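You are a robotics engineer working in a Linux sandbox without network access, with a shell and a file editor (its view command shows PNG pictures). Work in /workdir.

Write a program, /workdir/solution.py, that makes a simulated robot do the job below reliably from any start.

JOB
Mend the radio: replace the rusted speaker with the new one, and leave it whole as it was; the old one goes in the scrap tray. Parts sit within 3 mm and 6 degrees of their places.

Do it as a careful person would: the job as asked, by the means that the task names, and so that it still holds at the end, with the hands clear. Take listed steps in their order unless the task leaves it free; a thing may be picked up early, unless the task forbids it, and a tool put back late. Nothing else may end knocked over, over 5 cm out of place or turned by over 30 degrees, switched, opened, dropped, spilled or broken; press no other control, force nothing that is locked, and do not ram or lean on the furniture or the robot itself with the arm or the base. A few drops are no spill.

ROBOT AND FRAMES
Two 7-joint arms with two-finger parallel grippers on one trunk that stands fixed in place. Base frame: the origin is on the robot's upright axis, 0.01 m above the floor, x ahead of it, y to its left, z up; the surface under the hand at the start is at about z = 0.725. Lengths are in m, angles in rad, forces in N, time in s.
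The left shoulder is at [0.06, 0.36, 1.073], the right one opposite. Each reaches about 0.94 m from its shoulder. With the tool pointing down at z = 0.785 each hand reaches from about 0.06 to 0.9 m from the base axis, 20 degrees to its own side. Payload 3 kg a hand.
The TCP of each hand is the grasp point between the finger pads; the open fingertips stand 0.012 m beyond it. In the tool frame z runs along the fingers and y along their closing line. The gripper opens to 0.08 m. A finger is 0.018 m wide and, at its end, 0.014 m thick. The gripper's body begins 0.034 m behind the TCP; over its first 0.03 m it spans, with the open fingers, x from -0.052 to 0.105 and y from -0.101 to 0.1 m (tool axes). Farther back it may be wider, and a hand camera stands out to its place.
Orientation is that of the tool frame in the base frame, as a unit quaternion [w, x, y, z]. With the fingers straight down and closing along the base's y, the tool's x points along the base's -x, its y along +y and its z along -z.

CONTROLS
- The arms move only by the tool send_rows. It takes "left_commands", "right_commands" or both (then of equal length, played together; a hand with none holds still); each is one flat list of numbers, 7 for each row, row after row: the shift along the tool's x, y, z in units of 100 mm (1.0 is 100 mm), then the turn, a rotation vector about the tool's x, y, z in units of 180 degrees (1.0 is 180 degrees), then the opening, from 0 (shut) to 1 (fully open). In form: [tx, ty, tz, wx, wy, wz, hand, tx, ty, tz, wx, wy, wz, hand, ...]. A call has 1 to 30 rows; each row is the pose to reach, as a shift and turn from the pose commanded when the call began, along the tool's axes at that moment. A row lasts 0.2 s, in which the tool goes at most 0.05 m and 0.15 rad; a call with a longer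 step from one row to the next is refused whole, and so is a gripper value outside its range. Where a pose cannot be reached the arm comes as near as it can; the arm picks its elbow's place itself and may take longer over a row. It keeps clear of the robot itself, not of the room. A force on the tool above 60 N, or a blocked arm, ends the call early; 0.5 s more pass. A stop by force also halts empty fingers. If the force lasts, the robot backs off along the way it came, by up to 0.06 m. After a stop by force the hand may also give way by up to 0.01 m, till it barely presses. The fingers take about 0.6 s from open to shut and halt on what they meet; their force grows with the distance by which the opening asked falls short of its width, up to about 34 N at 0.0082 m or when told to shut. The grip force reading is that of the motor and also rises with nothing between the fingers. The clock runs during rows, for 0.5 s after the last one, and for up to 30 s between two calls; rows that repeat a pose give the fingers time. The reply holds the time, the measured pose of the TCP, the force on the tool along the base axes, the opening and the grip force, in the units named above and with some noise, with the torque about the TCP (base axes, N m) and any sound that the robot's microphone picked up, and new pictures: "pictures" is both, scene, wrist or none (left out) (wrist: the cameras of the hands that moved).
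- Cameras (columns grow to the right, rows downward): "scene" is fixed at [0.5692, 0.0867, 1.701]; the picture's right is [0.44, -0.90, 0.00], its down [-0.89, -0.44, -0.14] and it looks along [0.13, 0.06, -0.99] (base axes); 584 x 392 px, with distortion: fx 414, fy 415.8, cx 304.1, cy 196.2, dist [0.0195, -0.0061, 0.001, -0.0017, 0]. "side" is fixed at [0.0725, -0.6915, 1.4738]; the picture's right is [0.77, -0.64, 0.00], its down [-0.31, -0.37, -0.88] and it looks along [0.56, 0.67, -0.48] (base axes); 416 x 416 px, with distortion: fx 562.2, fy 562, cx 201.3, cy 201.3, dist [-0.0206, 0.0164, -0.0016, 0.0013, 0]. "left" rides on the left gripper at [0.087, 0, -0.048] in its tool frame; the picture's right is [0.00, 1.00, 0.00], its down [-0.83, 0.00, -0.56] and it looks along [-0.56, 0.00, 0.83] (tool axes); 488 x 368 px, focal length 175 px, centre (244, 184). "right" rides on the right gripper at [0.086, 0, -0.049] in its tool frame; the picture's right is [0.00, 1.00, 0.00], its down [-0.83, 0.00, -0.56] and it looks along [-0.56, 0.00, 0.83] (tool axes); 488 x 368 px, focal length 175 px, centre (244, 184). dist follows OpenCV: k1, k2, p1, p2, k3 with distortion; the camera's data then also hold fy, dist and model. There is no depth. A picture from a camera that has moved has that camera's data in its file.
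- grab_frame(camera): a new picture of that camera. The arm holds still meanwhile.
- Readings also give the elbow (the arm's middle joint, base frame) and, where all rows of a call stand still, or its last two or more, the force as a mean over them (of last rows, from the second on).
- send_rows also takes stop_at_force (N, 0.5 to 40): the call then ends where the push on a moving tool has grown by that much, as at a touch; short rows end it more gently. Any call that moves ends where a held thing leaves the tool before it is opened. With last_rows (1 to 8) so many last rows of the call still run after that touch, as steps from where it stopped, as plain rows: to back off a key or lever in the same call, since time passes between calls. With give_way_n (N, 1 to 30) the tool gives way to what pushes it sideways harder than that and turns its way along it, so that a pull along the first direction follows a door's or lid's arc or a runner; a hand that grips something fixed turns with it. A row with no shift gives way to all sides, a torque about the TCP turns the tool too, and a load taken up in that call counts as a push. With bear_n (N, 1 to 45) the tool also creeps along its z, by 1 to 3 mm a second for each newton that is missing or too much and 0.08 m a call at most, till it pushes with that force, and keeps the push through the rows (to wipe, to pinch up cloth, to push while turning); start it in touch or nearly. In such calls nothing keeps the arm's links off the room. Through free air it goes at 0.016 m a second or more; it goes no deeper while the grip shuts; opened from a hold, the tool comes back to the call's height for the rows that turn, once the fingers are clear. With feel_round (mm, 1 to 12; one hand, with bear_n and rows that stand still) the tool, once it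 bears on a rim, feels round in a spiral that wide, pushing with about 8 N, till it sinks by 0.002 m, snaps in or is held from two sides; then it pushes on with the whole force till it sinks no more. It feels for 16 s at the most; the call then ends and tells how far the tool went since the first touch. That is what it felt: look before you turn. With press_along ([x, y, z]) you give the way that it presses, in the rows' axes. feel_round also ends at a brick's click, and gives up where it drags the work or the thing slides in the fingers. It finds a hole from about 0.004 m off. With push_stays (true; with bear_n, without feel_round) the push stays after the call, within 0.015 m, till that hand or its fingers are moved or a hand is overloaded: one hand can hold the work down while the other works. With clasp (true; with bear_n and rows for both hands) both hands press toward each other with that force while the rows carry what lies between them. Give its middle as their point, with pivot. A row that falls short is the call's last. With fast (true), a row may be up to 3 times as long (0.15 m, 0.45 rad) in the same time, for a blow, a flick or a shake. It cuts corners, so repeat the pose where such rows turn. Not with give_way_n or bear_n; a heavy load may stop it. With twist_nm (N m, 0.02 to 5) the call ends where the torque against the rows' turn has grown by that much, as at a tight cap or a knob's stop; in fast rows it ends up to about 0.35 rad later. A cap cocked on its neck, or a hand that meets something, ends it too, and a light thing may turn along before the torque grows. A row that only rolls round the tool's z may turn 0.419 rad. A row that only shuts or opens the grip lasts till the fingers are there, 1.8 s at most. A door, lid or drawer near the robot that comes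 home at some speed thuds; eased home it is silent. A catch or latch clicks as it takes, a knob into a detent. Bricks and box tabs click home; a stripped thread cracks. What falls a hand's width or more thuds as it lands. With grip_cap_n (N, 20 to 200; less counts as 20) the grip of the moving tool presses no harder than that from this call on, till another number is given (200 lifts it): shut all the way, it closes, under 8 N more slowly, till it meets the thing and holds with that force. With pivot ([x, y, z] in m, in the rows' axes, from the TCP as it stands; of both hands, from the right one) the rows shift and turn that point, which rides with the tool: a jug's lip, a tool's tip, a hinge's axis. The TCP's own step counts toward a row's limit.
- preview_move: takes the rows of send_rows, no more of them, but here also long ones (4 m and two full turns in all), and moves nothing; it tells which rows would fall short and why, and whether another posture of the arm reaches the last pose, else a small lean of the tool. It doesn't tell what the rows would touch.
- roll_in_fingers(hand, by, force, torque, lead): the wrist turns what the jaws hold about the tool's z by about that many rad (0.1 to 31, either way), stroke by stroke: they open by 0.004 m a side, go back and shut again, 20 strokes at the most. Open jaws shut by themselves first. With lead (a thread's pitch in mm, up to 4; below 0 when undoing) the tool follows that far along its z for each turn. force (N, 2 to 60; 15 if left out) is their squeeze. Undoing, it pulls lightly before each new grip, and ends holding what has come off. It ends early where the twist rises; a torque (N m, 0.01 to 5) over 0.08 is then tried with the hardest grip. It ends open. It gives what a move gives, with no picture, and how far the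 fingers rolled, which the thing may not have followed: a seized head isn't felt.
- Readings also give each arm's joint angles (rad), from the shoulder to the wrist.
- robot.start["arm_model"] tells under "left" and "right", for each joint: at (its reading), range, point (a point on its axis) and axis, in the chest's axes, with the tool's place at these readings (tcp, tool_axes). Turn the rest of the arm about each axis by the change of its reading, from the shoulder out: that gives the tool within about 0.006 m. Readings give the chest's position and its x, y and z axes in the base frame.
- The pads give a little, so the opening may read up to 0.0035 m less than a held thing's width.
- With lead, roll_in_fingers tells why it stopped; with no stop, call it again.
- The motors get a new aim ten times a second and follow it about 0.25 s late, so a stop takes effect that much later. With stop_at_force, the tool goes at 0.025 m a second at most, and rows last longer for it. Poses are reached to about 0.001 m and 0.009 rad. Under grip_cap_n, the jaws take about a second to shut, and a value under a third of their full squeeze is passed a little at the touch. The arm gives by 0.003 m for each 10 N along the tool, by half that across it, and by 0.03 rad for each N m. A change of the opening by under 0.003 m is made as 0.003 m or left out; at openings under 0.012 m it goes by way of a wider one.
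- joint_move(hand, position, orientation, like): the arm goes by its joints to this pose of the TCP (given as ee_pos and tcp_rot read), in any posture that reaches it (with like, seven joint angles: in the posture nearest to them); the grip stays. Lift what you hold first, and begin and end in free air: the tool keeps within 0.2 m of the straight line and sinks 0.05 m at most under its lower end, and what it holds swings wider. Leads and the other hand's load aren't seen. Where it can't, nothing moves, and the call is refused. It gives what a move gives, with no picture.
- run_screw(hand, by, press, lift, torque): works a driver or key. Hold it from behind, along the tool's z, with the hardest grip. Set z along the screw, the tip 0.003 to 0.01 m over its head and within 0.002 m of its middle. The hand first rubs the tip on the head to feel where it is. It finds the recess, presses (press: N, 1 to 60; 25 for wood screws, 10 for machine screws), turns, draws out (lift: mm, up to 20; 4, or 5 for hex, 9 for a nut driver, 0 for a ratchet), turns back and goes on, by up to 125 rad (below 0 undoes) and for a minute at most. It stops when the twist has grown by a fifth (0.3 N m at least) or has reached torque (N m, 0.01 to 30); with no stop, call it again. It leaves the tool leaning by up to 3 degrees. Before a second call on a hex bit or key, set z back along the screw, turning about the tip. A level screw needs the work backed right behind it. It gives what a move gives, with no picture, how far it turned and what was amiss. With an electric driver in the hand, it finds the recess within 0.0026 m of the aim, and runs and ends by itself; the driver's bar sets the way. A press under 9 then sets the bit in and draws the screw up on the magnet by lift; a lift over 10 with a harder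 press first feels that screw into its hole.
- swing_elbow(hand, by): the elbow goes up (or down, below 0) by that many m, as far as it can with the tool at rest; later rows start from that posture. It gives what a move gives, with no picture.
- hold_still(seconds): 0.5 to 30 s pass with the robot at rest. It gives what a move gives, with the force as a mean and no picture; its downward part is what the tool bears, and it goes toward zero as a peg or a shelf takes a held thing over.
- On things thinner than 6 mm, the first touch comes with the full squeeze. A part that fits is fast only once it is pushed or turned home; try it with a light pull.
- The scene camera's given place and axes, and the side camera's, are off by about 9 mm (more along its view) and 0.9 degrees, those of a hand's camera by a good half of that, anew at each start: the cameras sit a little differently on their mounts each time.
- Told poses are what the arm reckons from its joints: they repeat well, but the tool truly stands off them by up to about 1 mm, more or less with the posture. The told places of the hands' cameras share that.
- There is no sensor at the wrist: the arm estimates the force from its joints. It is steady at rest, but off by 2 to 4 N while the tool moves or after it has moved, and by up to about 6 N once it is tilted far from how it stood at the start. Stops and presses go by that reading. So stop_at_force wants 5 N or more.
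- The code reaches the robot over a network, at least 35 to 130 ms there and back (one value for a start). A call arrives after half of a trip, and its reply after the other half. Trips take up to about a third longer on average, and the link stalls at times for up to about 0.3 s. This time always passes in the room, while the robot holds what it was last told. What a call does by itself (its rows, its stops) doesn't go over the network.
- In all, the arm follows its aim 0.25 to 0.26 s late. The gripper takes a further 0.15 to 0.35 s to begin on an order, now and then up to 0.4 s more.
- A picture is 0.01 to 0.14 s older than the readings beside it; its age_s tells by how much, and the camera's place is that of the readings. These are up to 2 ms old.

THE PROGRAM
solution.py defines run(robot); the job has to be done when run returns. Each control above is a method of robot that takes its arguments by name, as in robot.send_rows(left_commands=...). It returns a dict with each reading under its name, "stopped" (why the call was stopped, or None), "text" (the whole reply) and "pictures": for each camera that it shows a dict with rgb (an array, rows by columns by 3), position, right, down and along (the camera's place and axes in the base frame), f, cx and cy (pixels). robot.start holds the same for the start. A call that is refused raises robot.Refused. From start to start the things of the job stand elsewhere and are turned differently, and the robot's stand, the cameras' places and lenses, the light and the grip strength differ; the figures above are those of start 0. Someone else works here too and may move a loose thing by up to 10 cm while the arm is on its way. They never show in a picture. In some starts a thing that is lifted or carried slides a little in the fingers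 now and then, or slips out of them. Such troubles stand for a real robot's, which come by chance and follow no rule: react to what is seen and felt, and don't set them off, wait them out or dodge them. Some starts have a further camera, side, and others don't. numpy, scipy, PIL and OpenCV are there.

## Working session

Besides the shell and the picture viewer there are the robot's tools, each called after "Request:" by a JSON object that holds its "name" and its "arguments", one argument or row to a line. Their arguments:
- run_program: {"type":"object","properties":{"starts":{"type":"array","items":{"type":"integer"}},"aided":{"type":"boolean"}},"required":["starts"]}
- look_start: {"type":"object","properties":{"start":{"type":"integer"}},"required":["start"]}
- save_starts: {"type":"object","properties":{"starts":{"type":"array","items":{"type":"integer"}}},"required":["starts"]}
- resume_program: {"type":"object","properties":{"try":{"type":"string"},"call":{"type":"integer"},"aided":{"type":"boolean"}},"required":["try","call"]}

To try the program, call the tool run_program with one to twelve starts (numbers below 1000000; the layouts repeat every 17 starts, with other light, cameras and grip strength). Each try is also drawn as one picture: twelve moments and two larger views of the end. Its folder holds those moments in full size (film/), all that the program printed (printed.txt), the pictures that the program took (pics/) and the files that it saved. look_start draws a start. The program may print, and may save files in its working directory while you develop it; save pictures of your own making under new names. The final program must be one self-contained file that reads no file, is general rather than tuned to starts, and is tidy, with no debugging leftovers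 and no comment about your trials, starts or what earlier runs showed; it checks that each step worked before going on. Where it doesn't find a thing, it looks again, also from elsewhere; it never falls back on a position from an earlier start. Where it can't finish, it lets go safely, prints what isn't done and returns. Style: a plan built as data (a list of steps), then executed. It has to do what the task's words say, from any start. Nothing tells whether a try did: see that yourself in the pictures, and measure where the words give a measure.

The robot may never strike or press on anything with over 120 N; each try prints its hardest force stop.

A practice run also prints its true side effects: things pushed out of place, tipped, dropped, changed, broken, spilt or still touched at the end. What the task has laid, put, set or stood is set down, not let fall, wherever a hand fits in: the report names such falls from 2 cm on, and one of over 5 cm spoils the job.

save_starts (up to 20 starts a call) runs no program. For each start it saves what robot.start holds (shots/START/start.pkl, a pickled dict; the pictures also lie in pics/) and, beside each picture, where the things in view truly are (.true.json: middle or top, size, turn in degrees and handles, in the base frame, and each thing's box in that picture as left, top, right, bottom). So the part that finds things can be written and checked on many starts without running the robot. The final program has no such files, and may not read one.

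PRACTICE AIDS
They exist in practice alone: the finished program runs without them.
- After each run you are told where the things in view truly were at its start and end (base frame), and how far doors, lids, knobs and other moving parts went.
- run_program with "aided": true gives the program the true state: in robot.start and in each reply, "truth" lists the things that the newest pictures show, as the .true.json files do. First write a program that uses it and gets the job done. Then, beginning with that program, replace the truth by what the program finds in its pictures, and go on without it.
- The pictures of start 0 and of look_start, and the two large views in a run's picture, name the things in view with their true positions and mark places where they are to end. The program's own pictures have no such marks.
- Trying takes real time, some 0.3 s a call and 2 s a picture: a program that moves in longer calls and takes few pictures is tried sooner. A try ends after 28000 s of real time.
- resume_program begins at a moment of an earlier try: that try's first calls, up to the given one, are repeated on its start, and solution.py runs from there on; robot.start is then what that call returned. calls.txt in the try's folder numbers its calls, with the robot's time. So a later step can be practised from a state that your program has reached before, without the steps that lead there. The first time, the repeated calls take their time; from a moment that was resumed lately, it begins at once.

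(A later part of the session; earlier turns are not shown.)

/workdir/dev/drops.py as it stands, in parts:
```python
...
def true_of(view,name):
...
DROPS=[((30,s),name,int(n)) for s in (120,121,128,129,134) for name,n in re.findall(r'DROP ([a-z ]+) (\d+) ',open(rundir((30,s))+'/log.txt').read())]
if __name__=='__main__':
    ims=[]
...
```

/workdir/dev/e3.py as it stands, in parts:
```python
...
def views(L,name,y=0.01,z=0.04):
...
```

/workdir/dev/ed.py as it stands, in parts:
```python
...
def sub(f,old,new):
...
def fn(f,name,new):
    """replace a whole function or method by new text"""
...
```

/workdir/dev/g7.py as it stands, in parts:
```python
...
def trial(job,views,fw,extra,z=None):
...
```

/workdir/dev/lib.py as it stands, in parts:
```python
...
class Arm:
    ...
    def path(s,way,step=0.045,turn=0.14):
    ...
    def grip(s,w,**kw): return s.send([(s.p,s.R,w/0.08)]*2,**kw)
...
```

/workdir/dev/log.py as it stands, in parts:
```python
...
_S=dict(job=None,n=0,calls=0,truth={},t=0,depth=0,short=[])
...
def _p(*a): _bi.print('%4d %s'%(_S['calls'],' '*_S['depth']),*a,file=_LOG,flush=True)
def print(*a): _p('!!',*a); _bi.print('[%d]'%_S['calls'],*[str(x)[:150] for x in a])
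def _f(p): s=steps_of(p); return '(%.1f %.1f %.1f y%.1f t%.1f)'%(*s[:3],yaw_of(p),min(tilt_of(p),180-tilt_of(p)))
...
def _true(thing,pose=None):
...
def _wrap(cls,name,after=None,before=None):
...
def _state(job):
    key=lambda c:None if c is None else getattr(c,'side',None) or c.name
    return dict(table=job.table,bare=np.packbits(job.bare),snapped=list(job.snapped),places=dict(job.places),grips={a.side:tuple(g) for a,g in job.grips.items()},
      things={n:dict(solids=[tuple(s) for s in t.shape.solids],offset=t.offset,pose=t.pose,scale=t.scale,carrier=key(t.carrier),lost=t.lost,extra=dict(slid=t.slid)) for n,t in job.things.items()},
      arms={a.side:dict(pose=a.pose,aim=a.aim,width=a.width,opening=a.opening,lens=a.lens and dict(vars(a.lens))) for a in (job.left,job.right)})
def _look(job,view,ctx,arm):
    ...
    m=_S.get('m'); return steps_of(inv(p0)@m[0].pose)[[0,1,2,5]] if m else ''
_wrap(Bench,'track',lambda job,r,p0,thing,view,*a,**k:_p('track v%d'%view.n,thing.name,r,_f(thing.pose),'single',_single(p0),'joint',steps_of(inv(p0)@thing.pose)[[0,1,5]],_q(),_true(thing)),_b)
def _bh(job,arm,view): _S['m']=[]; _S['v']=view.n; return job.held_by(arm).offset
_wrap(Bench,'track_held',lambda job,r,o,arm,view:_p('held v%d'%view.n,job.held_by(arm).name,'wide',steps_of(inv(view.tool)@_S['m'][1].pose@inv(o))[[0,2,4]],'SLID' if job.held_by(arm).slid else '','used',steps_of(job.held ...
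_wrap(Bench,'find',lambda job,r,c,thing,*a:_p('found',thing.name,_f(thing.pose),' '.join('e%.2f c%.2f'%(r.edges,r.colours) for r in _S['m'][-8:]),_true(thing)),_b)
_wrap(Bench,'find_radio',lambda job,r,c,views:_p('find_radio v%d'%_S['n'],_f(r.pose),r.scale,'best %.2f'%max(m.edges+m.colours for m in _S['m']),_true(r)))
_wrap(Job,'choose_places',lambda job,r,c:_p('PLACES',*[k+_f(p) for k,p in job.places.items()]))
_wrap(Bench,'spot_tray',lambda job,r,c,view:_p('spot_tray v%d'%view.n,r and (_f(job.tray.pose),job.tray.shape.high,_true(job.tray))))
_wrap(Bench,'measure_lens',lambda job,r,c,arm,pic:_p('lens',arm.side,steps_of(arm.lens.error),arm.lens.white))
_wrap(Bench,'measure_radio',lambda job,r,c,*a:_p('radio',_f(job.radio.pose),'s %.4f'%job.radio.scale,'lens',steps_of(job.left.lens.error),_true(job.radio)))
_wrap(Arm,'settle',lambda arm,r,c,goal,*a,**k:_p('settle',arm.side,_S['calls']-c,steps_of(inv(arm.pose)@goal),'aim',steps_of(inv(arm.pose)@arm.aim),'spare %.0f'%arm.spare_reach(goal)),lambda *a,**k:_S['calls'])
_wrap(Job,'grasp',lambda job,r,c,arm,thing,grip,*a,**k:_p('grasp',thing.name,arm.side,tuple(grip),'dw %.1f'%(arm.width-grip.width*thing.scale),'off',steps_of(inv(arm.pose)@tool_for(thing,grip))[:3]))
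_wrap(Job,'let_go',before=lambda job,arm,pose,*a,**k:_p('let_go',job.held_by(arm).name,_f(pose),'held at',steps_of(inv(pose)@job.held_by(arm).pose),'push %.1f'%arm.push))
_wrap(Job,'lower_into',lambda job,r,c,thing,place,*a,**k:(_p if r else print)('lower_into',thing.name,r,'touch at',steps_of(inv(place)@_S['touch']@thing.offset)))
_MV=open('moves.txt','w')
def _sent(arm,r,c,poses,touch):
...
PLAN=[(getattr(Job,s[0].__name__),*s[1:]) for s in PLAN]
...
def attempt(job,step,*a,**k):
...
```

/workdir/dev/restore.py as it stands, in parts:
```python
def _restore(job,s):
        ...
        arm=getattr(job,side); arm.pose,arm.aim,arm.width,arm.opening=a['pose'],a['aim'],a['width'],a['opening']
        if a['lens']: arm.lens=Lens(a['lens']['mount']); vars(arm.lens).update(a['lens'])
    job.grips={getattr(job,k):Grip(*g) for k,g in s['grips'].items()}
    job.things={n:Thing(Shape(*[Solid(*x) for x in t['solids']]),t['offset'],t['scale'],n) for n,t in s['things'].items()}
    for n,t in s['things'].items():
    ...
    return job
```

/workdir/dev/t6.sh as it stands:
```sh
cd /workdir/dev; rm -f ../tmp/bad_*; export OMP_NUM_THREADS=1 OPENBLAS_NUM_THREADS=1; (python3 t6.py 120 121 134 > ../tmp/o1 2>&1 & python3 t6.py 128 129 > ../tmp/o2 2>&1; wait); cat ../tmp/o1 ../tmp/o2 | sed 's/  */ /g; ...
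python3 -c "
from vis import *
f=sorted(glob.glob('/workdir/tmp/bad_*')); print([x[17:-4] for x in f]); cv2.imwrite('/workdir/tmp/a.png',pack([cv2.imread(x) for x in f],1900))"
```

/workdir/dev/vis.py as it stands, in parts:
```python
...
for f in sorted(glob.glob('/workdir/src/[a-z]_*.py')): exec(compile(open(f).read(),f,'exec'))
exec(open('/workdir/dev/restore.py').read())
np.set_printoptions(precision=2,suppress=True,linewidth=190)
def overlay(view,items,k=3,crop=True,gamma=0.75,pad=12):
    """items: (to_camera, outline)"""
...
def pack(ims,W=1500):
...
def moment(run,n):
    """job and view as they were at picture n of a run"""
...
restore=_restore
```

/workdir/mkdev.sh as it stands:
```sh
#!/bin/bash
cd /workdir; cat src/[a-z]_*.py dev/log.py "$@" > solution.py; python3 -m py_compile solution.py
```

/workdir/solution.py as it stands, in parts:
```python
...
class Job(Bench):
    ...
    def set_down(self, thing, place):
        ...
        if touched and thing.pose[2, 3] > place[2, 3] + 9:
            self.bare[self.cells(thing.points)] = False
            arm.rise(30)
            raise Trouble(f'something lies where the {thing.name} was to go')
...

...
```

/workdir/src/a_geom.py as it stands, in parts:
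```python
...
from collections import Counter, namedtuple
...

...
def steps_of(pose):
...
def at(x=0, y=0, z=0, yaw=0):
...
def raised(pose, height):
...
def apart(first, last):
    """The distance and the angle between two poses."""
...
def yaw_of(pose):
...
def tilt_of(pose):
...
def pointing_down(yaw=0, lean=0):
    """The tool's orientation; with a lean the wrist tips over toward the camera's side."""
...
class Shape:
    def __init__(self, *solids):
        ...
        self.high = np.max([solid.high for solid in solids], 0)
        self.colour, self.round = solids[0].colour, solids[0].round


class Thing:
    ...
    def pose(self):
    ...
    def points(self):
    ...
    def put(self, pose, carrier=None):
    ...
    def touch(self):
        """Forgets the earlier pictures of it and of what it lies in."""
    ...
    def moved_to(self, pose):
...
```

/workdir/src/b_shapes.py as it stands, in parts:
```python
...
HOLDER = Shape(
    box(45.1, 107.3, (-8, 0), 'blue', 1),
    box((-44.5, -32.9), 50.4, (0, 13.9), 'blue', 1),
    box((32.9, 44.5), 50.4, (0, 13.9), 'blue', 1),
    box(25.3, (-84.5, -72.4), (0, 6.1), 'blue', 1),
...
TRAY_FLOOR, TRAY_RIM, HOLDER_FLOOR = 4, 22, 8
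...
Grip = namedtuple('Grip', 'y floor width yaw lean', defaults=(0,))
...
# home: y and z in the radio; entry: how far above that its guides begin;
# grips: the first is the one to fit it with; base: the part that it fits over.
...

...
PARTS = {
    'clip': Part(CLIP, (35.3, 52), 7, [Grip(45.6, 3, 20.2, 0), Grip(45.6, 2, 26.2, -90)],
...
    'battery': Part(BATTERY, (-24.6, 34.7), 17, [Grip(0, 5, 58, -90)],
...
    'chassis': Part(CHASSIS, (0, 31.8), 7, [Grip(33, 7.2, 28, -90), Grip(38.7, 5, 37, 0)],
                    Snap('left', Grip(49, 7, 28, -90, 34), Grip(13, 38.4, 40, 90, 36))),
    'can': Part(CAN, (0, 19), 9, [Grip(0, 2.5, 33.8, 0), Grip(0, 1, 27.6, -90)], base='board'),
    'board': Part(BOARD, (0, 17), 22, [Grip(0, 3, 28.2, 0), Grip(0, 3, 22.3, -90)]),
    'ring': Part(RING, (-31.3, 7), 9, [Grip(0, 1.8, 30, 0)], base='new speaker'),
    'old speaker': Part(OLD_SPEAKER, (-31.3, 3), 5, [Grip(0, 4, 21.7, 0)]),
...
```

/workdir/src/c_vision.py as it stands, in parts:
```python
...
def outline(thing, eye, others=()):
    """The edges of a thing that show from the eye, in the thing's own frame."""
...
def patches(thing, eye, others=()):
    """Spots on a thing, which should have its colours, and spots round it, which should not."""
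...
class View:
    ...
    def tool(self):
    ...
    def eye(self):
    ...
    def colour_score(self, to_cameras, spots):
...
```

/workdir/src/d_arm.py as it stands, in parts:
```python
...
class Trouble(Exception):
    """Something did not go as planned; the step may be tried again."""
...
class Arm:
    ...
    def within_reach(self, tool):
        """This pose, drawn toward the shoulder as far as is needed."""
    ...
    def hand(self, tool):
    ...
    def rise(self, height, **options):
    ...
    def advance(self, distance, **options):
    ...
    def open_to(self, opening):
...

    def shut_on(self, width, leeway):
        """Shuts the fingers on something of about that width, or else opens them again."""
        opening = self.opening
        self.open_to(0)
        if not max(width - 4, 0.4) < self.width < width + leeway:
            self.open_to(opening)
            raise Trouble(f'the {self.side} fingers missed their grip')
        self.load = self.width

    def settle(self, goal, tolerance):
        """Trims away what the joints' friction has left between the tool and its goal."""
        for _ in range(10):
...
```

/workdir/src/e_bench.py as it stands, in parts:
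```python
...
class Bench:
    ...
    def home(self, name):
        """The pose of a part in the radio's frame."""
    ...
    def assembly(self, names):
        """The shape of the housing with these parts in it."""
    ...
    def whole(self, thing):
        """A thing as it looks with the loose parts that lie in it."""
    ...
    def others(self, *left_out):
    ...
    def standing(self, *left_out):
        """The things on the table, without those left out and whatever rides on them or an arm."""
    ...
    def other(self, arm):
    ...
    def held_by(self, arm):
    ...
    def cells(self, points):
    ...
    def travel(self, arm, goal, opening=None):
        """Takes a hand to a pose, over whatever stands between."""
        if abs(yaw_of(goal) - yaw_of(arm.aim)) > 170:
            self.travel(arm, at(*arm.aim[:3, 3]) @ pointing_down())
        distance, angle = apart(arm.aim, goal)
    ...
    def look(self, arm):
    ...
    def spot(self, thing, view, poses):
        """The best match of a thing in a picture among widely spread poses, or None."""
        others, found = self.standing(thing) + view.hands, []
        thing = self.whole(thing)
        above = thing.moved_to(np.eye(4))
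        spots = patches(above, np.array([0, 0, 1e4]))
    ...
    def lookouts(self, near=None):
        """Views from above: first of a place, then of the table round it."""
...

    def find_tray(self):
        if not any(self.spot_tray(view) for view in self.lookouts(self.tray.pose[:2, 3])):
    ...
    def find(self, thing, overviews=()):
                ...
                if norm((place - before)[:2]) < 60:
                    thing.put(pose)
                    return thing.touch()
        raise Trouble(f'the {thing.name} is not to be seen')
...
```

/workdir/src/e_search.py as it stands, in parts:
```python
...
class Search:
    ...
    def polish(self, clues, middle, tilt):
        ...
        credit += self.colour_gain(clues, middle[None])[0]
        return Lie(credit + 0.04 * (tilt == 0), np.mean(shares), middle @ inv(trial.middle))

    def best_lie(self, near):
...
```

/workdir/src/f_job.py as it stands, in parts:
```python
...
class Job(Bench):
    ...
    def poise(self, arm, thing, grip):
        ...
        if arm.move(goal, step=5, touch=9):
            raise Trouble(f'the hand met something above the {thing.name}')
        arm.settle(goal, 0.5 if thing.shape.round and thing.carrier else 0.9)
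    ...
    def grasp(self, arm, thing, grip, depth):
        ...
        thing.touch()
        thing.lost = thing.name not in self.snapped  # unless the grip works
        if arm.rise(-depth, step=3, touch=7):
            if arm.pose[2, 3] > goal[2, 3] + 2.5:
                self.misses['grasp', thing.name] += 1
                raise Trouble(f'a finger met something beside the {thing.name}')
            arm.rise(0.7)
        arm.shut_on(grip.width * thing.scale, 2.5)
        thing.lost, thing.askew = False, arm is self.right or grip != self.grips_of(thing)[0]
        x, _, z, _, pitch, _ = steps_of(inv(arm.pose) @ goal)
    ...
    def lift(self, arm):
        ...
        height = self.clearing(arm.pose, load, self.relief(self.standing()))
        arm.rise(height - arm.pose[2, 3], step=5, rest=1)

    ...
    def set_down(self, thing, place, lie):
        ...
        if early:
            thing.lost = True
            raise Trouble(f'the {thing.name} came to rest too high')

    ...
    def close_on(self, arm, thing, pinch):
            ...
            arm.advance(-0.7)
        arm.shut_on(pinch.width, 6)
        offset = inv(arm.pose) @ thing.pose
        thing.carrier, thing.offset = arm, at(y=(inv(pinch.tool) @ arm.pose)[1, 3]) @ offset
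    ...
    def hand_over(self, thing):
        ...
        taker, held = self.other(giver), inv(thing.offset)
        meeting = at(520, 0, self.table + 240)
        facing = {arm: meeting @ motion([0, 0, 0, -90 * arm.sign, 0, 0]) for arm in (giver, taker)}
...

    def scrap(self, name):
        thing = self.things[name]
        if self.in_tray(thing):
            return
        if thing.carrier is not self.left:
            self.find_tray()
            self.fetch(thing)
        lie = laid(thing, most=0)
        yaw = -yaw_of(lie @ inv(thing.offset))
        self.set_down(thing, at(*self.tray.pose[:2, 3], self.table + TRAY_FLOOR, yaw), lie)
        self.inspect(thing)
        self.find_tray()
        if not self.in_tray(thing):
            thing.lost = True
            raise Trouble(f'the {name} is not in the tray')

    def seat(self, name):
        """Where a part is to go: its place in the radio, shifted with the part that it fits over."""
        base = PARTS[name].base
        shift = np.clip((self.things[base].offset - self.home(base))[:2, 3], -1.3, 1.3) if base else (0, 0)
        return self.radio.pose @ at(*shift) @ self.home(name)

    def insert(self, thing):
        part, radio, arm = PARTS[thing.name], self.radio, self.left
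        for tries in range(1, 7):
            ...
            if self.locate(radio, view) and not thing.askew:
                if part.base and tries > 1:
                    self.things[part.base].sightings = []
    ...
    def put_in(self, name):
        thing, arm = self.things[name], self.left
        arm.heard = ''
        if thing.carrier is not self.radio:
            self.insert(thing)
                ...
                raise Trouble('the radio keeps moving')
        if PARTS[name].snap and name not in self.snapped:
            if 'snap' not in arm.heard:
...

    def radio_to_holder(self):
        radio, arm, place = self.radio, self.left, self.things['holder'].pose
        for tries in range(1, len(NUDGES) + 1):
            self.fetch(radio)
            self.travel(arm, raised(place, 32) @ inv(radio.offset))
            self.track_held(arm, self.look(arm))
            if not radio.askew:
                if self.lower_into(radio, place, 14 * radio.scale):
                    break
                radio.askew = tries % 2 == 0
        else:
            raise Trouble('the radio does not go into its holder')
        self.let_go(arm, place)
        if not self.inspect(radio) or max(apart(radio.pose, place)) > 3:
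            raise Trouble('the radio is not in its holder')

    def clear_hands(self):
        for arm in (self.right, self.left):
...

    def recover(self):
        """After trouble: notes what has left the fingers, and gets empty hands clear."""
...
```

```bash
cd /workdir; cat > tmp/e.py <<'E'
import sys; sys.path.insert(0,'/workdir/dev')
from ed import *
f='f_job'
sub('e_bench',"""        others, found = self.standing(thing) + view.hands, []
        thing = self.whole(thing)
""","""        others = [other for other in self.others(thing) if other.carrier is not thing] + view.hands
        thing, found = self.whole(thing), []
""")
sub('a_geom',"""        self.colour, self.round = solids[0].colour, solids[0].round
""","""        self.colour, self.round = solids[0].colour, solids[0].round
        self.symmetric = all(np.allclose(solid.low[:2], -solid.high[:2]) for solid in solids)
""")
sub('e_bench',"""                    thing.put(pose)
                    return thing.touch()""","""                    turned = thing.shape.symmetric and pose[:3, 1] @ thing.pose[:3, 1] < 0
                    thing.put(pose @ at(yaw=180 * turned))
                    return thing.touch()""")
fn('e_bench','find_tray','''
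    def locate_tray(self, view):
        \"\"\"Searches for the tray unless the picture shows it where it was.\"\"\"
        spots = patches(self.tray, view.eye, self.others(self.tray) + view.hands)
        if view.colour_score(inv(view.camera) @ self.tray.frame, spots) < 0.65:
            if not any(map(self.spot_tray, self.lookouts(self.tray.pose[:2, 3]))):
                raise Trouble('the scrap tray is not to be seen')
''')
sub('e_search',"""        return Lie(credit + 0.04 * (tilt == 0), np.mean(shares), middle @ inv(trial.middle))
""","""        pose = middle @ inv(trial.middle)
        distance, angle = apart(self.thing.pose, pose)
        odds = 0.04 * (tilt == 0) - np.clip(distance / 600 - 0.1, 0, 0.2) - angle / 6000 * (not trial.shape.symmetric)
        return Lie(credit + odds, np.mean(shares), pose)
""")
sub('e_search',"""        \"\"\"The thing's pose, or None; among equal matches, lying square is the likelier.\"\"\"""","""        \"\"\"The thing's pose, or None; of equal matches, one that is square and near its last pose.\"\"\"""")
fn('d_arm','shut_on','''
    def shut_on(self, width, leeway):
        """Shuts the fingers; tells whether they hold something of about that width, else opens them again."""
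        opening = self.opening
        self.open_to(0)
        if max(width - 4, 0.4) < self.width < width + leeway:
            self.load = self.width
        else:
            self.open_to(opening)
        return self.load is not None
''')
fn(f,'locate','''
    def lose(self, thing, why):
        """Gives up on where a loose thing was thought to be."""
        thing.lost = thing.name not in self.snapped
        raise Trouble(why)

    def locate(self, thing, view):
        """Updates a resting thing, and the radio if it lies in that; tells whether it was near its place."""
        outer, before = thing.carrier or thing, thing.pose
        if not self.track(outer, view):
            self.lose(outer, f'the {outer.name} is not where it was')
        if apart(before, thing.pose)[0] > 15:
            return False
        if thing.carrier and thing.name not in self.snapped and not self.track(thing, view, 3):
            self.lose(thing, f'the {thing.name} is not in its seat')
        return True
''')
sub(f,"raise Trouble(f'the hand met something above the {thing.name}')","self.lose(thing, f'the hand met something above the {thing.name}')")
sub(f,"""        thing.lost = thing.name not in self.snapped  # unless the grip works
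""","")
sub(f,"raise Trouble(f'a finger met something beside the {thing.name}')","self.lose(thing, f'a finger met something beside the {thing.name}')")
sub(f,"""        arm.shut_on(grip.width * thing.scale, 2.5)
        thing.lost, thing.askew = False, arm is""","""        if not arm.shut_on(grip.width * thing.scale, 2.5):
            self.lose(thing, f'the fingers missed the {thing.name}')
        thing.askew = arm is""")
sub(f,"""        arm.shut_on(pinch.width, 6)
""","""        if not arm.shut_on(pinch.width, 6):
            arm.advance(-50, step=8)
            raise Trouble(f'the fingers missed the {thing.name}')
""")
sub(f,"arm.rise(height - arm.pose[2, 3], step=5","arm.rise(max(height - arm.pose[2, 3], 8), step=5")
sub(f,"""            thing.lost = True
            raise Trouble(f'the {thing.name} came to rest too high')""","""            self.bare[self.cells(thing.points)] = False
            self.lose(thing, f'the {thing.name} came to rest too high')""")
fn(f,'scrap','''
    def scrap(self, name):
        thing, arm = self.things[name], self.left
        if self.in_tray(thing):
            return
        if thing.carrier is not arm:
            self.fetch(thing)
        lie = laid(thing, most=0)
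        floor = at(z=self.table + TRAY_FLOOR, yaw=-yaw_of(lie @ inv(thing.offset)))
        self.travel(arm, at(*self.tray.pose[:2, 3], TRAY_RIM + 10) @ floor @ lie @ inv(thing.offset))
        self.locate_tray(self.look(arm))
        self.set_down(thing, at(*self.tray.pose[:2, 3]) @ floor, lie)
        view = self.look(arm)
        self.locate_tray(view)
        self.locate(thing, view)
        if not self.in_tray(thing):
            self.lose(thing, f'the {name} is not in the tray')
''')
fn(f,'seat','''
    def seat(self, name):
        """Where a part is to go: its place in the radio, shifted with the part that it fits over."""
        part, shift = PARTS[name], (0, 0)
        if part.hugs:
            shift = np.clip((self.things[part.base].offset - self.home(part.base))[:2, 3], -1.3, 1.3)
        return self.radio.pose @ at(*shift) @ self.home(name)
''')
sub(f,"if part.base and tries > 1:","if part.hugs and tries > 1:")
sub(f,"""        thing, arm = self.things[name], self.left
        arm.heard = ''
""","""        thing, part, arm = self.things[name], PARTS[name], self.left
        if part.base:
            self.put_in(part.base)
        arm.heard = ''
""")
sub(f,"if PARTS[name].snap and name not","if part.snap and name not")
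sub('b_shapes',"""base: the part that it fits over.
Part = namedtuple('Part', 'shape home entry grips snap base', defaults=(None, None))""","""base: the loose part under it; hugs: it fits round that.
Part = namedtuple('Part', 'shape home entry grips snap base hugs', defaults=(None, None, False))""")
sub('b_shapes',"Grip(13, 38.4, 40, 90, 36))),","Grip(13, 38.4, 40, 90, 36)), base='can'),")
sub('b_shapes',"base='board')","base='board', hugs=True)")
sub('b_shapes',"22.3, -90)]),","22.3, -90)], base='ring'),")
sub('b_shapes',"base='new speaker')","base='new speaker', hugs=True)")
sub('e_bench',"self.travel(arm, at(*arm.aim[:3, 3]) @ pointing_down())","self.travel(arm, arm.within_reach(at(*arm.aim[:2, 3], self.table + 110) @ pointing_down()))")
fn(f,'radio_to_holder','''
    def radio_to_holder(self):
        radio, arm, place = self.radio, self.left, self.things['holder'].pose
        for tries in range(1, 7):
            if not radio.carrier and max(apart(radio.pose, place)) < 3:
                return
            self.fetch(radio)
            self.travel(arm, raised(place, 14 + HEADROOM) @ inv(radio.offset))
            self.track_held(arm, self.look(arm))
            if radio.askew:
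                continue
            if self.lower_into(radio, place, 14 * radio.scale):
                self.let_go(arm, place)
                self.inspect(radio)
            radio.askew = tries % 2 == 0
        raise Trouble('the radio does not go into its holder')
''')
sub(f,"""    def recover(self):""","""    def let_go_of_all(self):
        \"\"\"Lowers whatever is held until it rests, and leaves it there.\"\"\"
        for arm in (self.left, self.right):
            if self.held_by(arm):
                arm.rise(self.table - arm.aim[2, 3], step=5, touch=7)
                self.let_go(arm, self.held_by(arm).pose)

    def recover(self):""")
fn(f,'run','''
def give_up(job):
    for action in (job.recover, job.empty_hands, job.recover, job.let_go_of_all, job.clear_hands):
        with suppress(Trouble, job.robot.Refused):
            action()


def run(robot):
    job = Job(robot)
    for index, step in enumerate(PLAN):
        if not attempt(job, step):
            give_up(job)
            print('Not done: ' + ', '.join(map(describe, PLAN[index:])))
            return
    print('The radio is mended.')
''')
sub('a_geom',"from functools","from contextlib import suppress\nfrom functools")
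sub(f,"meeting = at(520, 0, self.table + 240)","meeting = at(*self.radio.pose[:2, 3], self.table + 190)")
# dev
L='dev/log.py'
sub(L,"grips={a.side:tuple(g) for a,g in job.grips.items()},","")
sub(L,"extra=dict(slid=t.slid)","extra=dict(askew=t.askew)")
sub(L,"job.held_by(arm).slid","job.held_by(arm).askew")
sub(L,"opening=a.opening,","opening=a.opening,load=a.load,")
sub(L,"""' '.join('e%.2f c%.2f'%(r.edges,r.colours) for r in _S['m'][-8:]),_true(thing)),_b)""","""_true(thing)),_b)
_wrap(Search,'polish',lambda s,r,c,*a:_S['lies'].append(r))
def _lie(s,r,c,near):
    L=sorted(_S['lies'],key=lambda l:-l.credit)
    if not L: return _p('lie v%d'%_S['n'],s.thing.name,'no places')
    b=L[0]; alt=next((o for o in L if o.pose[:3,2]@b.pose[:3,2]<0.9 or norm(o.pose[:3,3]-b.pose[:3,3])>6),Lie(0,0,np.eye(4)))
    _p('lie v%d'%_S['n'],s.thing.name,r is not None,'c%.2f e%.2f tilt %.0f'%(*b[:2],tilt_of(b.pose)),'at',(inv(s.bench.radio.pose)@b.pose@s.thing.middle)[:3,3].round(),'alt c%.2f t%.0f'%(alt[0],tilt_of(alt.pose)),_true(s.thing,b.pose))
_wrap(Search,'best_lie',_lie,lambda *a:_S.update(lies=[]))
_wrap(Job,'rests_well',lambda job,r,c,thing:_p('rests',thing.name,r,bool(thing.carrier)))
_wrap(Job,'close_on',lambda job,r,c,arm,thing,p:_p('pinched w%.1f'%arm.width,steps_of(inv(p.tool)@arm.pose)[:3]),lambda job,arm,thing,p:_p('PINCH',arm.side,thing.name,'cost %.0f'%p.cost,_f(p.tool),'w%.1f o%.1f d%.1f'%p[2:]))
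_wrap(Job,'drag_free',before=lambda job,thing:print('DRAG',thing.name))
_wrap(Job,'hand_over',before=lambda job,thing:print('HANDOVER',thing.name))
_wrap(Job,'set_down',before=lambda job,thing,place,lie:tilt_of(lie)>1 and _p('LAID tilt %.0f'%tilt_of(lie),_f(place@lie@inv(thing.offset))))
_wrap(Bench,'locate_tray',before=lambda job,view:_p('tray score %.2f'%view.colour_score(inv(view.camera)@job.tray.frame,patches(job.tray,view.eye,job.others(job.tray)+view.hands))))""")
sub('dev/restore.py',"""    job.grips={getattr(job,k):Grip(*g) for k,g in s['grips'].items()}
""","")
sub('dev/restore.py',"        if a['lens']:","        arm.load=a.get('load')\n        if a['lens']:")
sub('dev/restore.py',"    return job","""    for n,t in job.things.items():
        if n in PARTS: t.shape=PARTS[n].shape
        if n=='holder': t.shape=HOLDER
        if n=='radio': t.shape=job.assembly(job.snapped)
    return job""")
E
python3 tmp/e.py; cat > dev/t6.py <<'E'
from drops import *
import time
LI=[]; _pol=Search.polish
def pol(*a): r=_pol(*a); LI.append(r); return r
Search.polish=pol
def f(p): return '(y%.0f t%.0f)'%(yaw_of(p),180-tilt_of(p))
if __name__=='__main__':
    prev={}
    for run,name,n in DROPS:
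        if str(run[1]) not in sys.argv[1:]: continue
        job,_=moment(run,n); views=[moment(run,k)[1] for k in (n-2,n-1,n)]
        for (r,k),p in prev.items():
            if r==run: job.things[k].put(p); job.things[k].lost=False
        thing=job.things[name]; t=true_of(views[1],name); c=np.array(t['centre'])*1000
        t0=time.time(); LI.clear(); s=Search(job,thing,views); ok=s.best_lie(thing.pose[:3,3]) is not None
        L=sorted(LI,key=lambda l:-l.credit); b=L[0]; pose=b.pose@thing.middle
        alt=next((o for o in L if o.pose[:3,2]@pose[:3,2]<0.9 or norm(o.pose[:3,3]-b.pose[:3,3])>6 or not thing.shape.round and name!='can' and o.pose[:3,1]@pose[:3,1]<0.9),Lie(0,0,np.eye(4)))
        print(run[1],name,'' if ok else 'NONE','c%.2f/%.2f'%(b[0],alt[0]),'d%.1f'%norm(pose[:3,3]-c),'t%.0f/%d'%(tilt_of(pose),t['tilt']),end=' | ')
        prev[run,name]=b.pose; thing.put(b.pose); t0=time.time()
        way=job.choose_pinch(thing)
        if way:
            arm,p=way; arm.pose=p.tool@at(z=p.depth); arm.width=p.width; thing.put(b.pose,arm); lie=laid(thing)
            print(arm.side[0],'%.0f'%p.cost,f(p.tool),'w%.0f o%.0f d%.1f'%p[2:],end=' ')
            if tilt_of(thing.offset)<180-FROM_BELOW:
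                q=pinches(thing.moved_to(np.eye(4)),arm.hand(inv(thing.offset)),-100)[:1]; print('HO',[('%.0f'%p.cost,f(p.tool),'w%.0f o%.0f d%.1f'%p[2:]) for p in q],end=' ')
            else: print('lie t%.0f z%.1f'%(tilt_of(lie),thing.moved_to(lie).points[:,2].min()),f(lie@inv(thing.offset)),end=' ')
            thing.put(b.pose)
        print('rests' if job.rests_well(thing) else '','%.0fs'%(time.time()-t0),flush=True)
        if norm(pose[:3,3]-c)>2.5 or abs(tilt_of(pose)-t['tilt'])>6:
            tr=thing.moved_to(b.pose); save('/workdir/tmp/bad_%d_%s.png'%(run[1],name[:3]),pack([overlay(v,[(inv(v.camera)@tr.frame,outline(tr,v.eye,job.others(thing)+v.hands))],3)[:250,:250] for v in views]))
E
bash dev/t6.sh
```

```text
Traceback (most recent call last):
 File "/workdir/dev/t6.py", line 11, in <module>
 job,_=moment(run,n); views=[moment(run,k)[1] for k in (n-2,n-1,n)]
 ~~~~~~^^^^^^^
 File "/workdir/dev/vis.py", line 38, in moment
 d=pk(run,'v%03d'%n); job=_restore(Job(_Fake),d['state']); pic=dict(d['pic']); pic['rgb']=cv2.imdecode(pic['rgb'],1)
 ~~~^^^^^^^
 File "/workdir/src/f_job.py", line 37, in __init__
 super().__init__(robot)
 ~~~~~~~~~~~~~~~~^^^^^^^
 File "/workdir/src/e_bench.py", line 25, in __init__
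 self.snapped = [name for name, part in PARTS.items() if part.hold]
 ^^^^^^^^^
AttributeError: 'Part' object has no attribute 'hold'
Traceback (most recent call last):
 File "/workdir/dev/t6.py", line 11, in <module>
 job,_=moment(run,n); views=[moment(run,k)[1] for k in (n-2,n-1,n)]
 ~~~~~~^^^^^^^
 File "/workdir/dev/vis.py", line 38, in moment
 d=pk(run,'v%03d'%n); job=_restore(Job(_Fake),d['state']); pic=dict(d['pic']); pic['rgb']=cv2.imdecode(pic['rgb'],1)
 ~~~^^^^^^^
 File "/workdir/src/f_job.py", line 37, in __init__
 super().__init__(robot)
 ~~~~~~~~~~~~~~~~^^^^^^^
 File "/workdir/src/e_bench.py", line 25, in __init__
 self.snapped = [name for name, part in PARTS.items() if part.hold]
 ^^^^^^^^^
AttributeError: 'Part' object has no attribute 'hold'
[]Traceback (most recent call last):
  File "<string>", line 3, in <module>
    f=sorted(glob.glob('/workdir/tmp/bad_*')); print([x[17:-4] for x in f]); cv2.imwrite('/workdir/tmp/a.png',pack([cv2.imread(x) for x in f],1900))
                                                                                                              ~~~~^^^^^^^^^^^^^^^^^^^^^^^^^^^^^^^^^
  File "/workdir/dev/vis.py", line 28, in pack
    H=sum(max(i.shape[0] for i in r)+4 for r in rows); Wm=max(sum(i.shape[1]+4 for i in r) for r in rows)
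  File "/workdir/dev/vis.py", line 28, in <genexpr>
    H=sum(max(i.shape[0] for i in r)+4 for r in rows); Wm=max(sum(i.shape[1]+4 for i in r) for r in rows)
          ~~~^^^^^^^^^^^^^^^^^^^^^^^
ValueError: max() iterable argument is empty
```

```bash
cd /workdir; wc -l src/*.py; grep -n "\.hold\b\|\.slid\|self\.grips\[\|assembly()\|find_tray" src/*.py dev/*.py
```

```text
  215 src/a_geom.py
   95 src/b_shapes.py
  277 src/c_vision.py
  121 src/d_arm.py
  374 src/e_bench.py
  150 src/e_search.py
   67 src/e_spinch.py
  665 src/f_job.py
 1964 total
src/e_bench.py:25:        self.snapped = [name for name, part in PARTS.items() if part.hold]
dev/g4.py:10:        tr=Thing(job.assembly(), np.eye(4), size, 'radio'); m=job.spot(tr,view,poses); print(n,size,m and (steps_of(m.pose),m.edges,m.colours))
dev/g6.py:6:    print(run,[m and '%.2f/%.0f'%(quality(m),yaw_of(m.pose)) for size in np.arange(0.86, 1.15, 0.04) for m in [job.spot(Thing(job.assembly(), np.eye(4), size, 'radio'),view,poses)]],'%.1f'%(time.time()-t0))
```

```bash
cd /workdir; cat src/a_geom.py src/b_shapes.py
```

```text
import itertools
from collections import Counter, namedtuple
from contextlib import suppress
from functools import cached_property, reduce

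import cv2
import numpy as np
from numpy.linalg import inv, norm
from scipy.spatial.transform import Rotation


# ---------------------------------------------------------------- geometry

def motion(steps):
    """Poses for shifts and rotation vectors, given as [..., 6]."""
    steps = np.asarray(steps, float)
    poses = np.zeros(steps.shape[:-1] + (4, 4))
    turns = Rotation.from_rotvec(steps[..., 3:].reshape(-1, 3), degrees=True)
    poses[..., :3, :3] = turns.as_matrix().reshape(steps.shape[:-1] + (3, 3))
    poses[..., :3, 3] = steps[..., :3]
    poses[..., 3, 3] = 1
    return poses


def steps_of(pose):
    turn = Rotation.from_matrix(pose[:3, :3]).as_rotvec(degrees=True)
    return np.concatenate([pose[:3, 3], turn])


def at(x=0, y=0, z=0, yaw=0):
    return motion([x, y, z, 0, 0, yaw])


def raised(pose, height):
    return at(z=height) @ pose


def between(first, last, share):
    return first @ motion(share * steps_of(inv(first) @ last))


def level(pose, z):
    return at(*pose[:2, 3], z, yaw_of(pose))


def apart(first, last):
    """The distance and the angle between two poses."""
    steps = steps_of(inv(first) @ last)
    return norm(steps[:3]), norm(steps[3:])


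def yaw_of(pose):
    return np.degrees(np.arctan2(-pose[0, 1], pose[1, 1]))


def tilt_of(pose):
    return np.degrees(np.arccos(np.clip(pose[2, 2], -1, 1)))


def wrap(angle, period=360):
    return (angle + period / 2) % period - period / 2


def carry(pose, points):
    return points @ np.swapaxes(pose[..., :3, :3], -1, -2) + pose[..., None, :3, 3]


def unit(vectors):
    return vectors / (norm(vectors, axis=-1, keepdims=True) + 1e-9)


def swing(first, last):
    """The shortest turn that takes one direction to another."""
    angle = np.degrees(np.arccos(np.clip(np.dot(first, last), -1, 1)))
    return motion([0, 0, 0, *angle * unit(np.cross(first, last))])


def pointing_down(yaw=0, lean=0):
    """The tool's orientation; with a lean the wrist tips over toward the camera's side."""
    return at(yaw=yaw) @ motion([0, 0, 0, 0, 180 - lean, 0])


# ---------------------------------------------------------------- shapes

Solid = namedtuple('Solid', 'low high colour bevel round')
MIRRORING = ('silver', 'rust')  # of a thin metal plate, only the upper face stands out


def box(x, y, z, colour, bevel=0.0):
    """A block; an extent is a (from, to) pair or a half width."""
    spans = np.array([(-e, e) if np.isscalar(e) else e for e in (x, y, z)], float)
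    return Solid(spans[:, 0], spans[:, 1], colour, bevel, False)


def drum(radius, z, colour, bevel=0.0):
    return box(radius, radius, z, colour, bevel)._replace(round=True)


def corners_of(block):
    return np.array(list(itertools.product(*zip(block.low, block.high))))


def edges_of(solid, spacing=2.5):
    """Points along a solid's edges, each with the normals of the two faces that meet there."""
    ends = {-1: solid.low, 1: solid.high}
    axes = np.eye(3)
    if solid.round:
        radius = solid.high[0]
        for angle in np.linspace(0, 2 * np.pi, int(9 * radius / spacing), endpoint=False):
            out = np.array([np.cos(angle), np.sin(angle), 0])
            for side, end in ends.items():
                yield radius * out + end[2] * axes[2], out, side * axes[2]
        return
    for along, side_a, side_b in itertools.product(range(3), ends, ends):
        a, b = (along + 1) % 3, (along + 2) % 3
        first, last = solid.low[along] + solid.bevel + 1, solid.high[along] - solid.bevel - 1
        for place in np.linspace(first, last, max(0, int((last - first) / spacing + 1))):
            point = place * axes[along] + ends[side_a][a] * axes[a] + ends[side_b][b] * axes[b]
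            yield point, side_a * axes[a], side_b * axes[b]


def enter(solid, origins, rays):
    """How far along each ray a solid begins, and when it passes each axis's face; x, y, z come first."""
    near, far = [], []
    if solid.round:
        a = rays[0] ** 2 + rays[1] ** 2 + 1e-12
        b = origins[0] * rays[0] + origins[1] * rays[1]
        square = b * b - a * (origins[0] ** 2 + origins[1] ** 2 - float(solid.high[0]) ** 2)
        half = np.sign(square) * np.sqrt(np.abs(square))
        near, far = [(-b - half) / a] * 2, [(half - b) / a] * 2
    for axis in range(len(near), 3):
        low, high = ((float(end[axis]) - origins[axis]) / (rays[axis] + 1e-12) for end in solid[:2])
        near.append(np.minimum(low, high))
        far.append(np.maximum(low, high))
    start = reduce(np.maximum, near)
    return np.where((start < reduce(np.minimum, far)) & (start > 0), start, np.inf), near


class Shape:
    def __init__(self, *solids):
        self.solids = solids
        rows = [(*edge, [solid.bevel], solid.colour in MIRRORING and solid.high[2] - solid.low[2] < 5)
                for solid in solids for edge in edges_of(solid)]
        self.corner, self.face_a, self.face_b, self.bevel, self.sheet = map(np.array, zip(*rows))
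        self.tangent = np.cross(self.face_a, self.face_b)
        self.low = np.min([solid.low for solid in solids], 0)
        self.high = np.max([solid.high for solid in solids], 0)
        self.colour, self.round = solids[0].colour, solids[0].round
        self.symmetric = all(np.allclose(solid.low[:2], -solid.high[:2]) for solid in solids)


class Thing:
    """A shape that lies in the room, or rides on a carrier: an arm or another thing."""

    def __init__(self, shape, pose, scale=1.0, name=''):
        self.shape, self.offset, self.scale, self.name = shape, pose, scale, name
        self.carrier = None
        self.lost = False
        self.askew = False  # held, but not squarely in the left hand's plain grip
        self.sightings = []  # since it was last touched

    @property
    def pose(self):
        return self.carrier.pose @ self.offset if self.carrier else self.offset

    @property
    def size(self):
        return np.diag([self.scale] * 3 + [1])

    @property
    def frame(self):
        return self.pose @ self.size

    @property
    def middle(self):
        return at(*self.scale * (self.shape.low + self.shape.high) / 2)

    @property
    def radius(self):
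        return self.scale * norm(self.shape.high - self.shape.low) / 2

    @property
    def points(self):
        return carry(self.frame, self.shape.corner[::3])

    def put(self, pose, carrier=None):
        self.carrier = carrier
        self.offset = inv(carrier.pose) @ pose if carrier else pose

    def touch(self):
        """Forgets the earlier pictures of it and of what it lies in."""
        self.sightings = []
        if isinstance(self.carrier, Thing):
            self.carrier.touch()

    def moved_to(self, pose):
        return Thing(self.shape, pose, self.scale, self.name)


def cast(eye, rays, things):
    """For each ray from the eye: how far off it meets a thing, and that face's colour and axis."""
    reach = np.full(len(rays), 1e6)
    colour = np.full(len(rays), 'table', dtype='U8')
    face = np.full(len(rays), 2)
    for thing in things:
        back = inv(thing.frame)
        origin, local = back[:3, :3] @ eye + back[:3, 3], back[:3, :3] @ rays.T
        for solid in thing.shape.solids:
            start, faces = enter(solid, origin, local)
            nearer = np.flatnonzero(start < reach)
            reach[nearer], colour[nearer] = start[nearer], solid.colour
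            face[nearer] = np.argmax([passed[nearer] for passed in faces], 0)
    return reach, colour, face


# The radio's frame: x across it, y toward the antenna, z up from under the middle of its cavity.
# These are its proportions; its size is measured.
HOUSING = Shape(
    box(30.5, 70.5, (0.5, 3), 'black'),
    box((-31.6, -30), (-71.4, 73), (0, 38.4), 'black', 1.2),
    box((30, 31.6), (-71.4, 73), (0, 38.4), 'black', 1.2),
    box(31.6, (-71.4, -70), (0, 38.4), 'black', 1.2),
    box(31.7, (69.7, 91.3), (0, 51.8), 'black', 3),
    box(5.8, (76.7, 84.6), (51.8, 59), 'black', 0.6),
    box((12.5, 24.7), (103, 178), (20.6, 32.8), 'black', 6),
    box((-27, -13), (84, 111), (19.7, 33.7), 'black', 7),
    box((-8.5, 4), (85, 110), (20.5, 33), 'black', 6),
    box((-34.4, -31), (-0.1, 30), (24.6, 34.3), 'orange', 0.7),
    box(19.9, (18.3, 56), (6.4, 8.4), 'silver'),
    box((-31.7, -31.6), (-56.8, -15.5), (23.7, 33.2), 'silver'))
FITTINGS = Shape(  # inside the housing; they hardly show, but fingers would meet them
    box(22, (-53.3, -9.3), (3, 8), 'black'),
    *[box(30, y, (3, 17), 'black') for y in ((-70, -63.5), (63.5, 70))],
    *[box(x, y, (3, 31.8), 'black') for x in ((-30, -23.6), (23.6, 30)) for y in ((-70, -62), (62, 70))])
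CLIP = Shape(
    box(13.05, (-55.7, 35.5), (0, 2.8), 'orange', 0.5),
    box(13.1, (35.5, 55.7), (0, 11.8), 'orange', 1),
    box(6.6, (40.8, 50.2), (-0.05, 0.05), 'any'))
BATTERY = Shape(
    box(29.1, 44, (0, 17.3), 'grey', 3.1),
    box(3.8, (-33.5, -8.5), (17.2, 17.35), 'silver'))
CHASSIS = Shape(
    box(29.15, 68.8, (0, 3), 'silver', 0.4),
    box(14, (20.2, 57.2), (1, 20), 'silver', 1.5))
CAN = Shape(
    box(13.8, 16.9, (0, 10.8), 'brass'),
    box(12, 15.1, (-0.05, 0.05), 'any'))
BOARD = Shape(
    box(28.4, 61, (0, 2), 'green'),
    box(22.4, 68.2, (0, 2), 'green'),
    box(11.15, 14.3, (1, 10.7), 'black', 0.8),
    box((-12.3, -2.5), (-45.3, -35.7), (1.9, 2.05), 'black'),
    box((6.3, 14.5), (-46.3, -38.7), (1.9, 2.05), 'black'),
    box((-1.7, 12.7), (39.3, 53.2), (1.9, 2.05), 'black'))
RING = Shape(
    drum(20.4, (0, 1.8), 'silver', 0.3),
    drum(15.05, (1.8, 9.6), 'silver', 0.3),
    drum(11.7, (-0.05, 9.65), 'any'))
NEW_SPEAKER, OLD_SPEAKER = (Shape(drum(20.3, (0, 4), colour), drum(11, (4, 12.5), colour))
                            for colour in ('silver', 'rust'))
HOLDER = Shape(
    box(45.1, 107.3, (-8, 0), 'blue', 1),
    box((-44.5, -32.9), 50.4, (0, 13.9), 'blue', 1),
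    box((32.9, 44.5), 50.4, (0, 13.9), 'blue', 1),
    box(25.3, (-84.5, -72.4), (0, 6.1), 'blue', 1),
    box(25.3, (92.4, 104.8), (0, 6.1), 'blue', 1),
    box(12.5, 130, (-7.9, -5), 'any'))

# One finger in the tool's frame, y counted from its pad: what it hides, and its sharp edges.
FINGER = Shape(
    box(10, (-1, 15.5), (-8, 10), 'hand'),
    box(10, (7, 22), (-15, -5), 'hand'),
    box(10, (10, 28), (-23, -14), 'hand'),
    box(12, (6, 32), (-40, -22), 'hand'))
PALM = Shape(box(18, 100, (-70, -35), 'hand'))
FINGER_EDGES = [
    ((9, 9.1, -5), (9, 9.1, 7.5)), ((9, 14, -5), (9, 14, 7.5)), ((9, 1, 9), (9, 13, 9)),
    ((-9, 1, -5.9), (-9, 7, -5.9)), ((-7, 8.4, -5.9), (7, 8.4, -5.9)),
    ((9, 16.4, -8), (9, 25.1, -21)), ((-9, 8.6, -8), (-9, 15.35, -21))]
FINGER_WHITE = [(11.5, -3), (11.5, 0), (11.5, 3), (11.5, 6), (15, -10), (18, -14), (20, -17)]
CAMERA_PLACE, CAMERA_ELEVATION = np.array([87, 0, -48]), 56

TABLE_HEIGHT = 733  # a first guess
TRAY_FLOOR, TRAY_RIM, HOLDER_FLOOR = 4, 22, 8
LEDGE_DISTANCE = 32.2  # from the speaker's middle
LOOKOUTS = np.array([(740, 600), (750, 420), (750, 240), (740, 60), (700, -120)])

# y: where along the thing; floor: the height on it that the fingertips stay above; yaw: the tool's.
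Grip = namedtuple('Grip', 'y floor width yaw lean', defaults=(0,))
# A snap fit is pulled by one hand's grip while the other's fingers, so far apart, hold the radio down.
Snap = namedtuple('Snap', 'puller pull down')
# home: y and z in the radio; entry: how far above that its guides begin;
# grips: the first is the one to fit it with; base: the loose part under it; hugs: it fits round that.
Part = namedtuple('Part', 'shape home entry grips snap base hugs', defaults=(None, None, False))

RADIO_GRIP = Grip(42, 23, 64, -90)
PARTS = {
    'clip': Part(CLIP, (35.3, 52), 7, [Grip(45.6, 3, 20.2, 0), Grip(45.6, 2, 26.2, -90)],
                 Snap('left', Grip(46, 1, 26.2, -90, 34), Grip(38, 38.4, 40, 90, 27))),
    'battery': Part(BATTERY, (-24.6, 34.7), 17, [Grip(0, 5, 58, -90)],
                    Snap('right', Grip(28, 5, 58, 90, 35), Grip(35, 51.8, 0, -90, 40))),
    'chassis': Part(CHASSIS, (0, 31.8), 7, [Grip(33, 7.2, 28, -90), Grip(38.7, 5, 37, 0)],
                    Snap('left', Grip(49, 7, 28, -90, 34), Grip(13, 38.4, 40, 90, 36)), base='can'),
    'can': Part(CAN, (0, 19), 9, [Grip(0, 2.5, 33.8, 0), Grip(0, 1, 27.6, -90)], base='board', hugs=True),
    'board': Part(BOARD, (0, 17), 22, [Grip(0, 3, 28.2, 0), Grip(0, 3, 22.3, -90)], base='ring'),
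    'ring': Part(RING, (-31.3, 7), 9, [Grip(0, 1.8, 30, 0)], base='new speaker', hugs=True),
    'old speaker': Part(OLD_SPEAKER, (-31.3, 3), 5, [Grip(0, 4, 21.7, 0)]),
    'new speaker': Part(NEW_SPEAKER, (-31.3, 3), 5, [Grip(0, 4, 21.7, 0)]),
}
```

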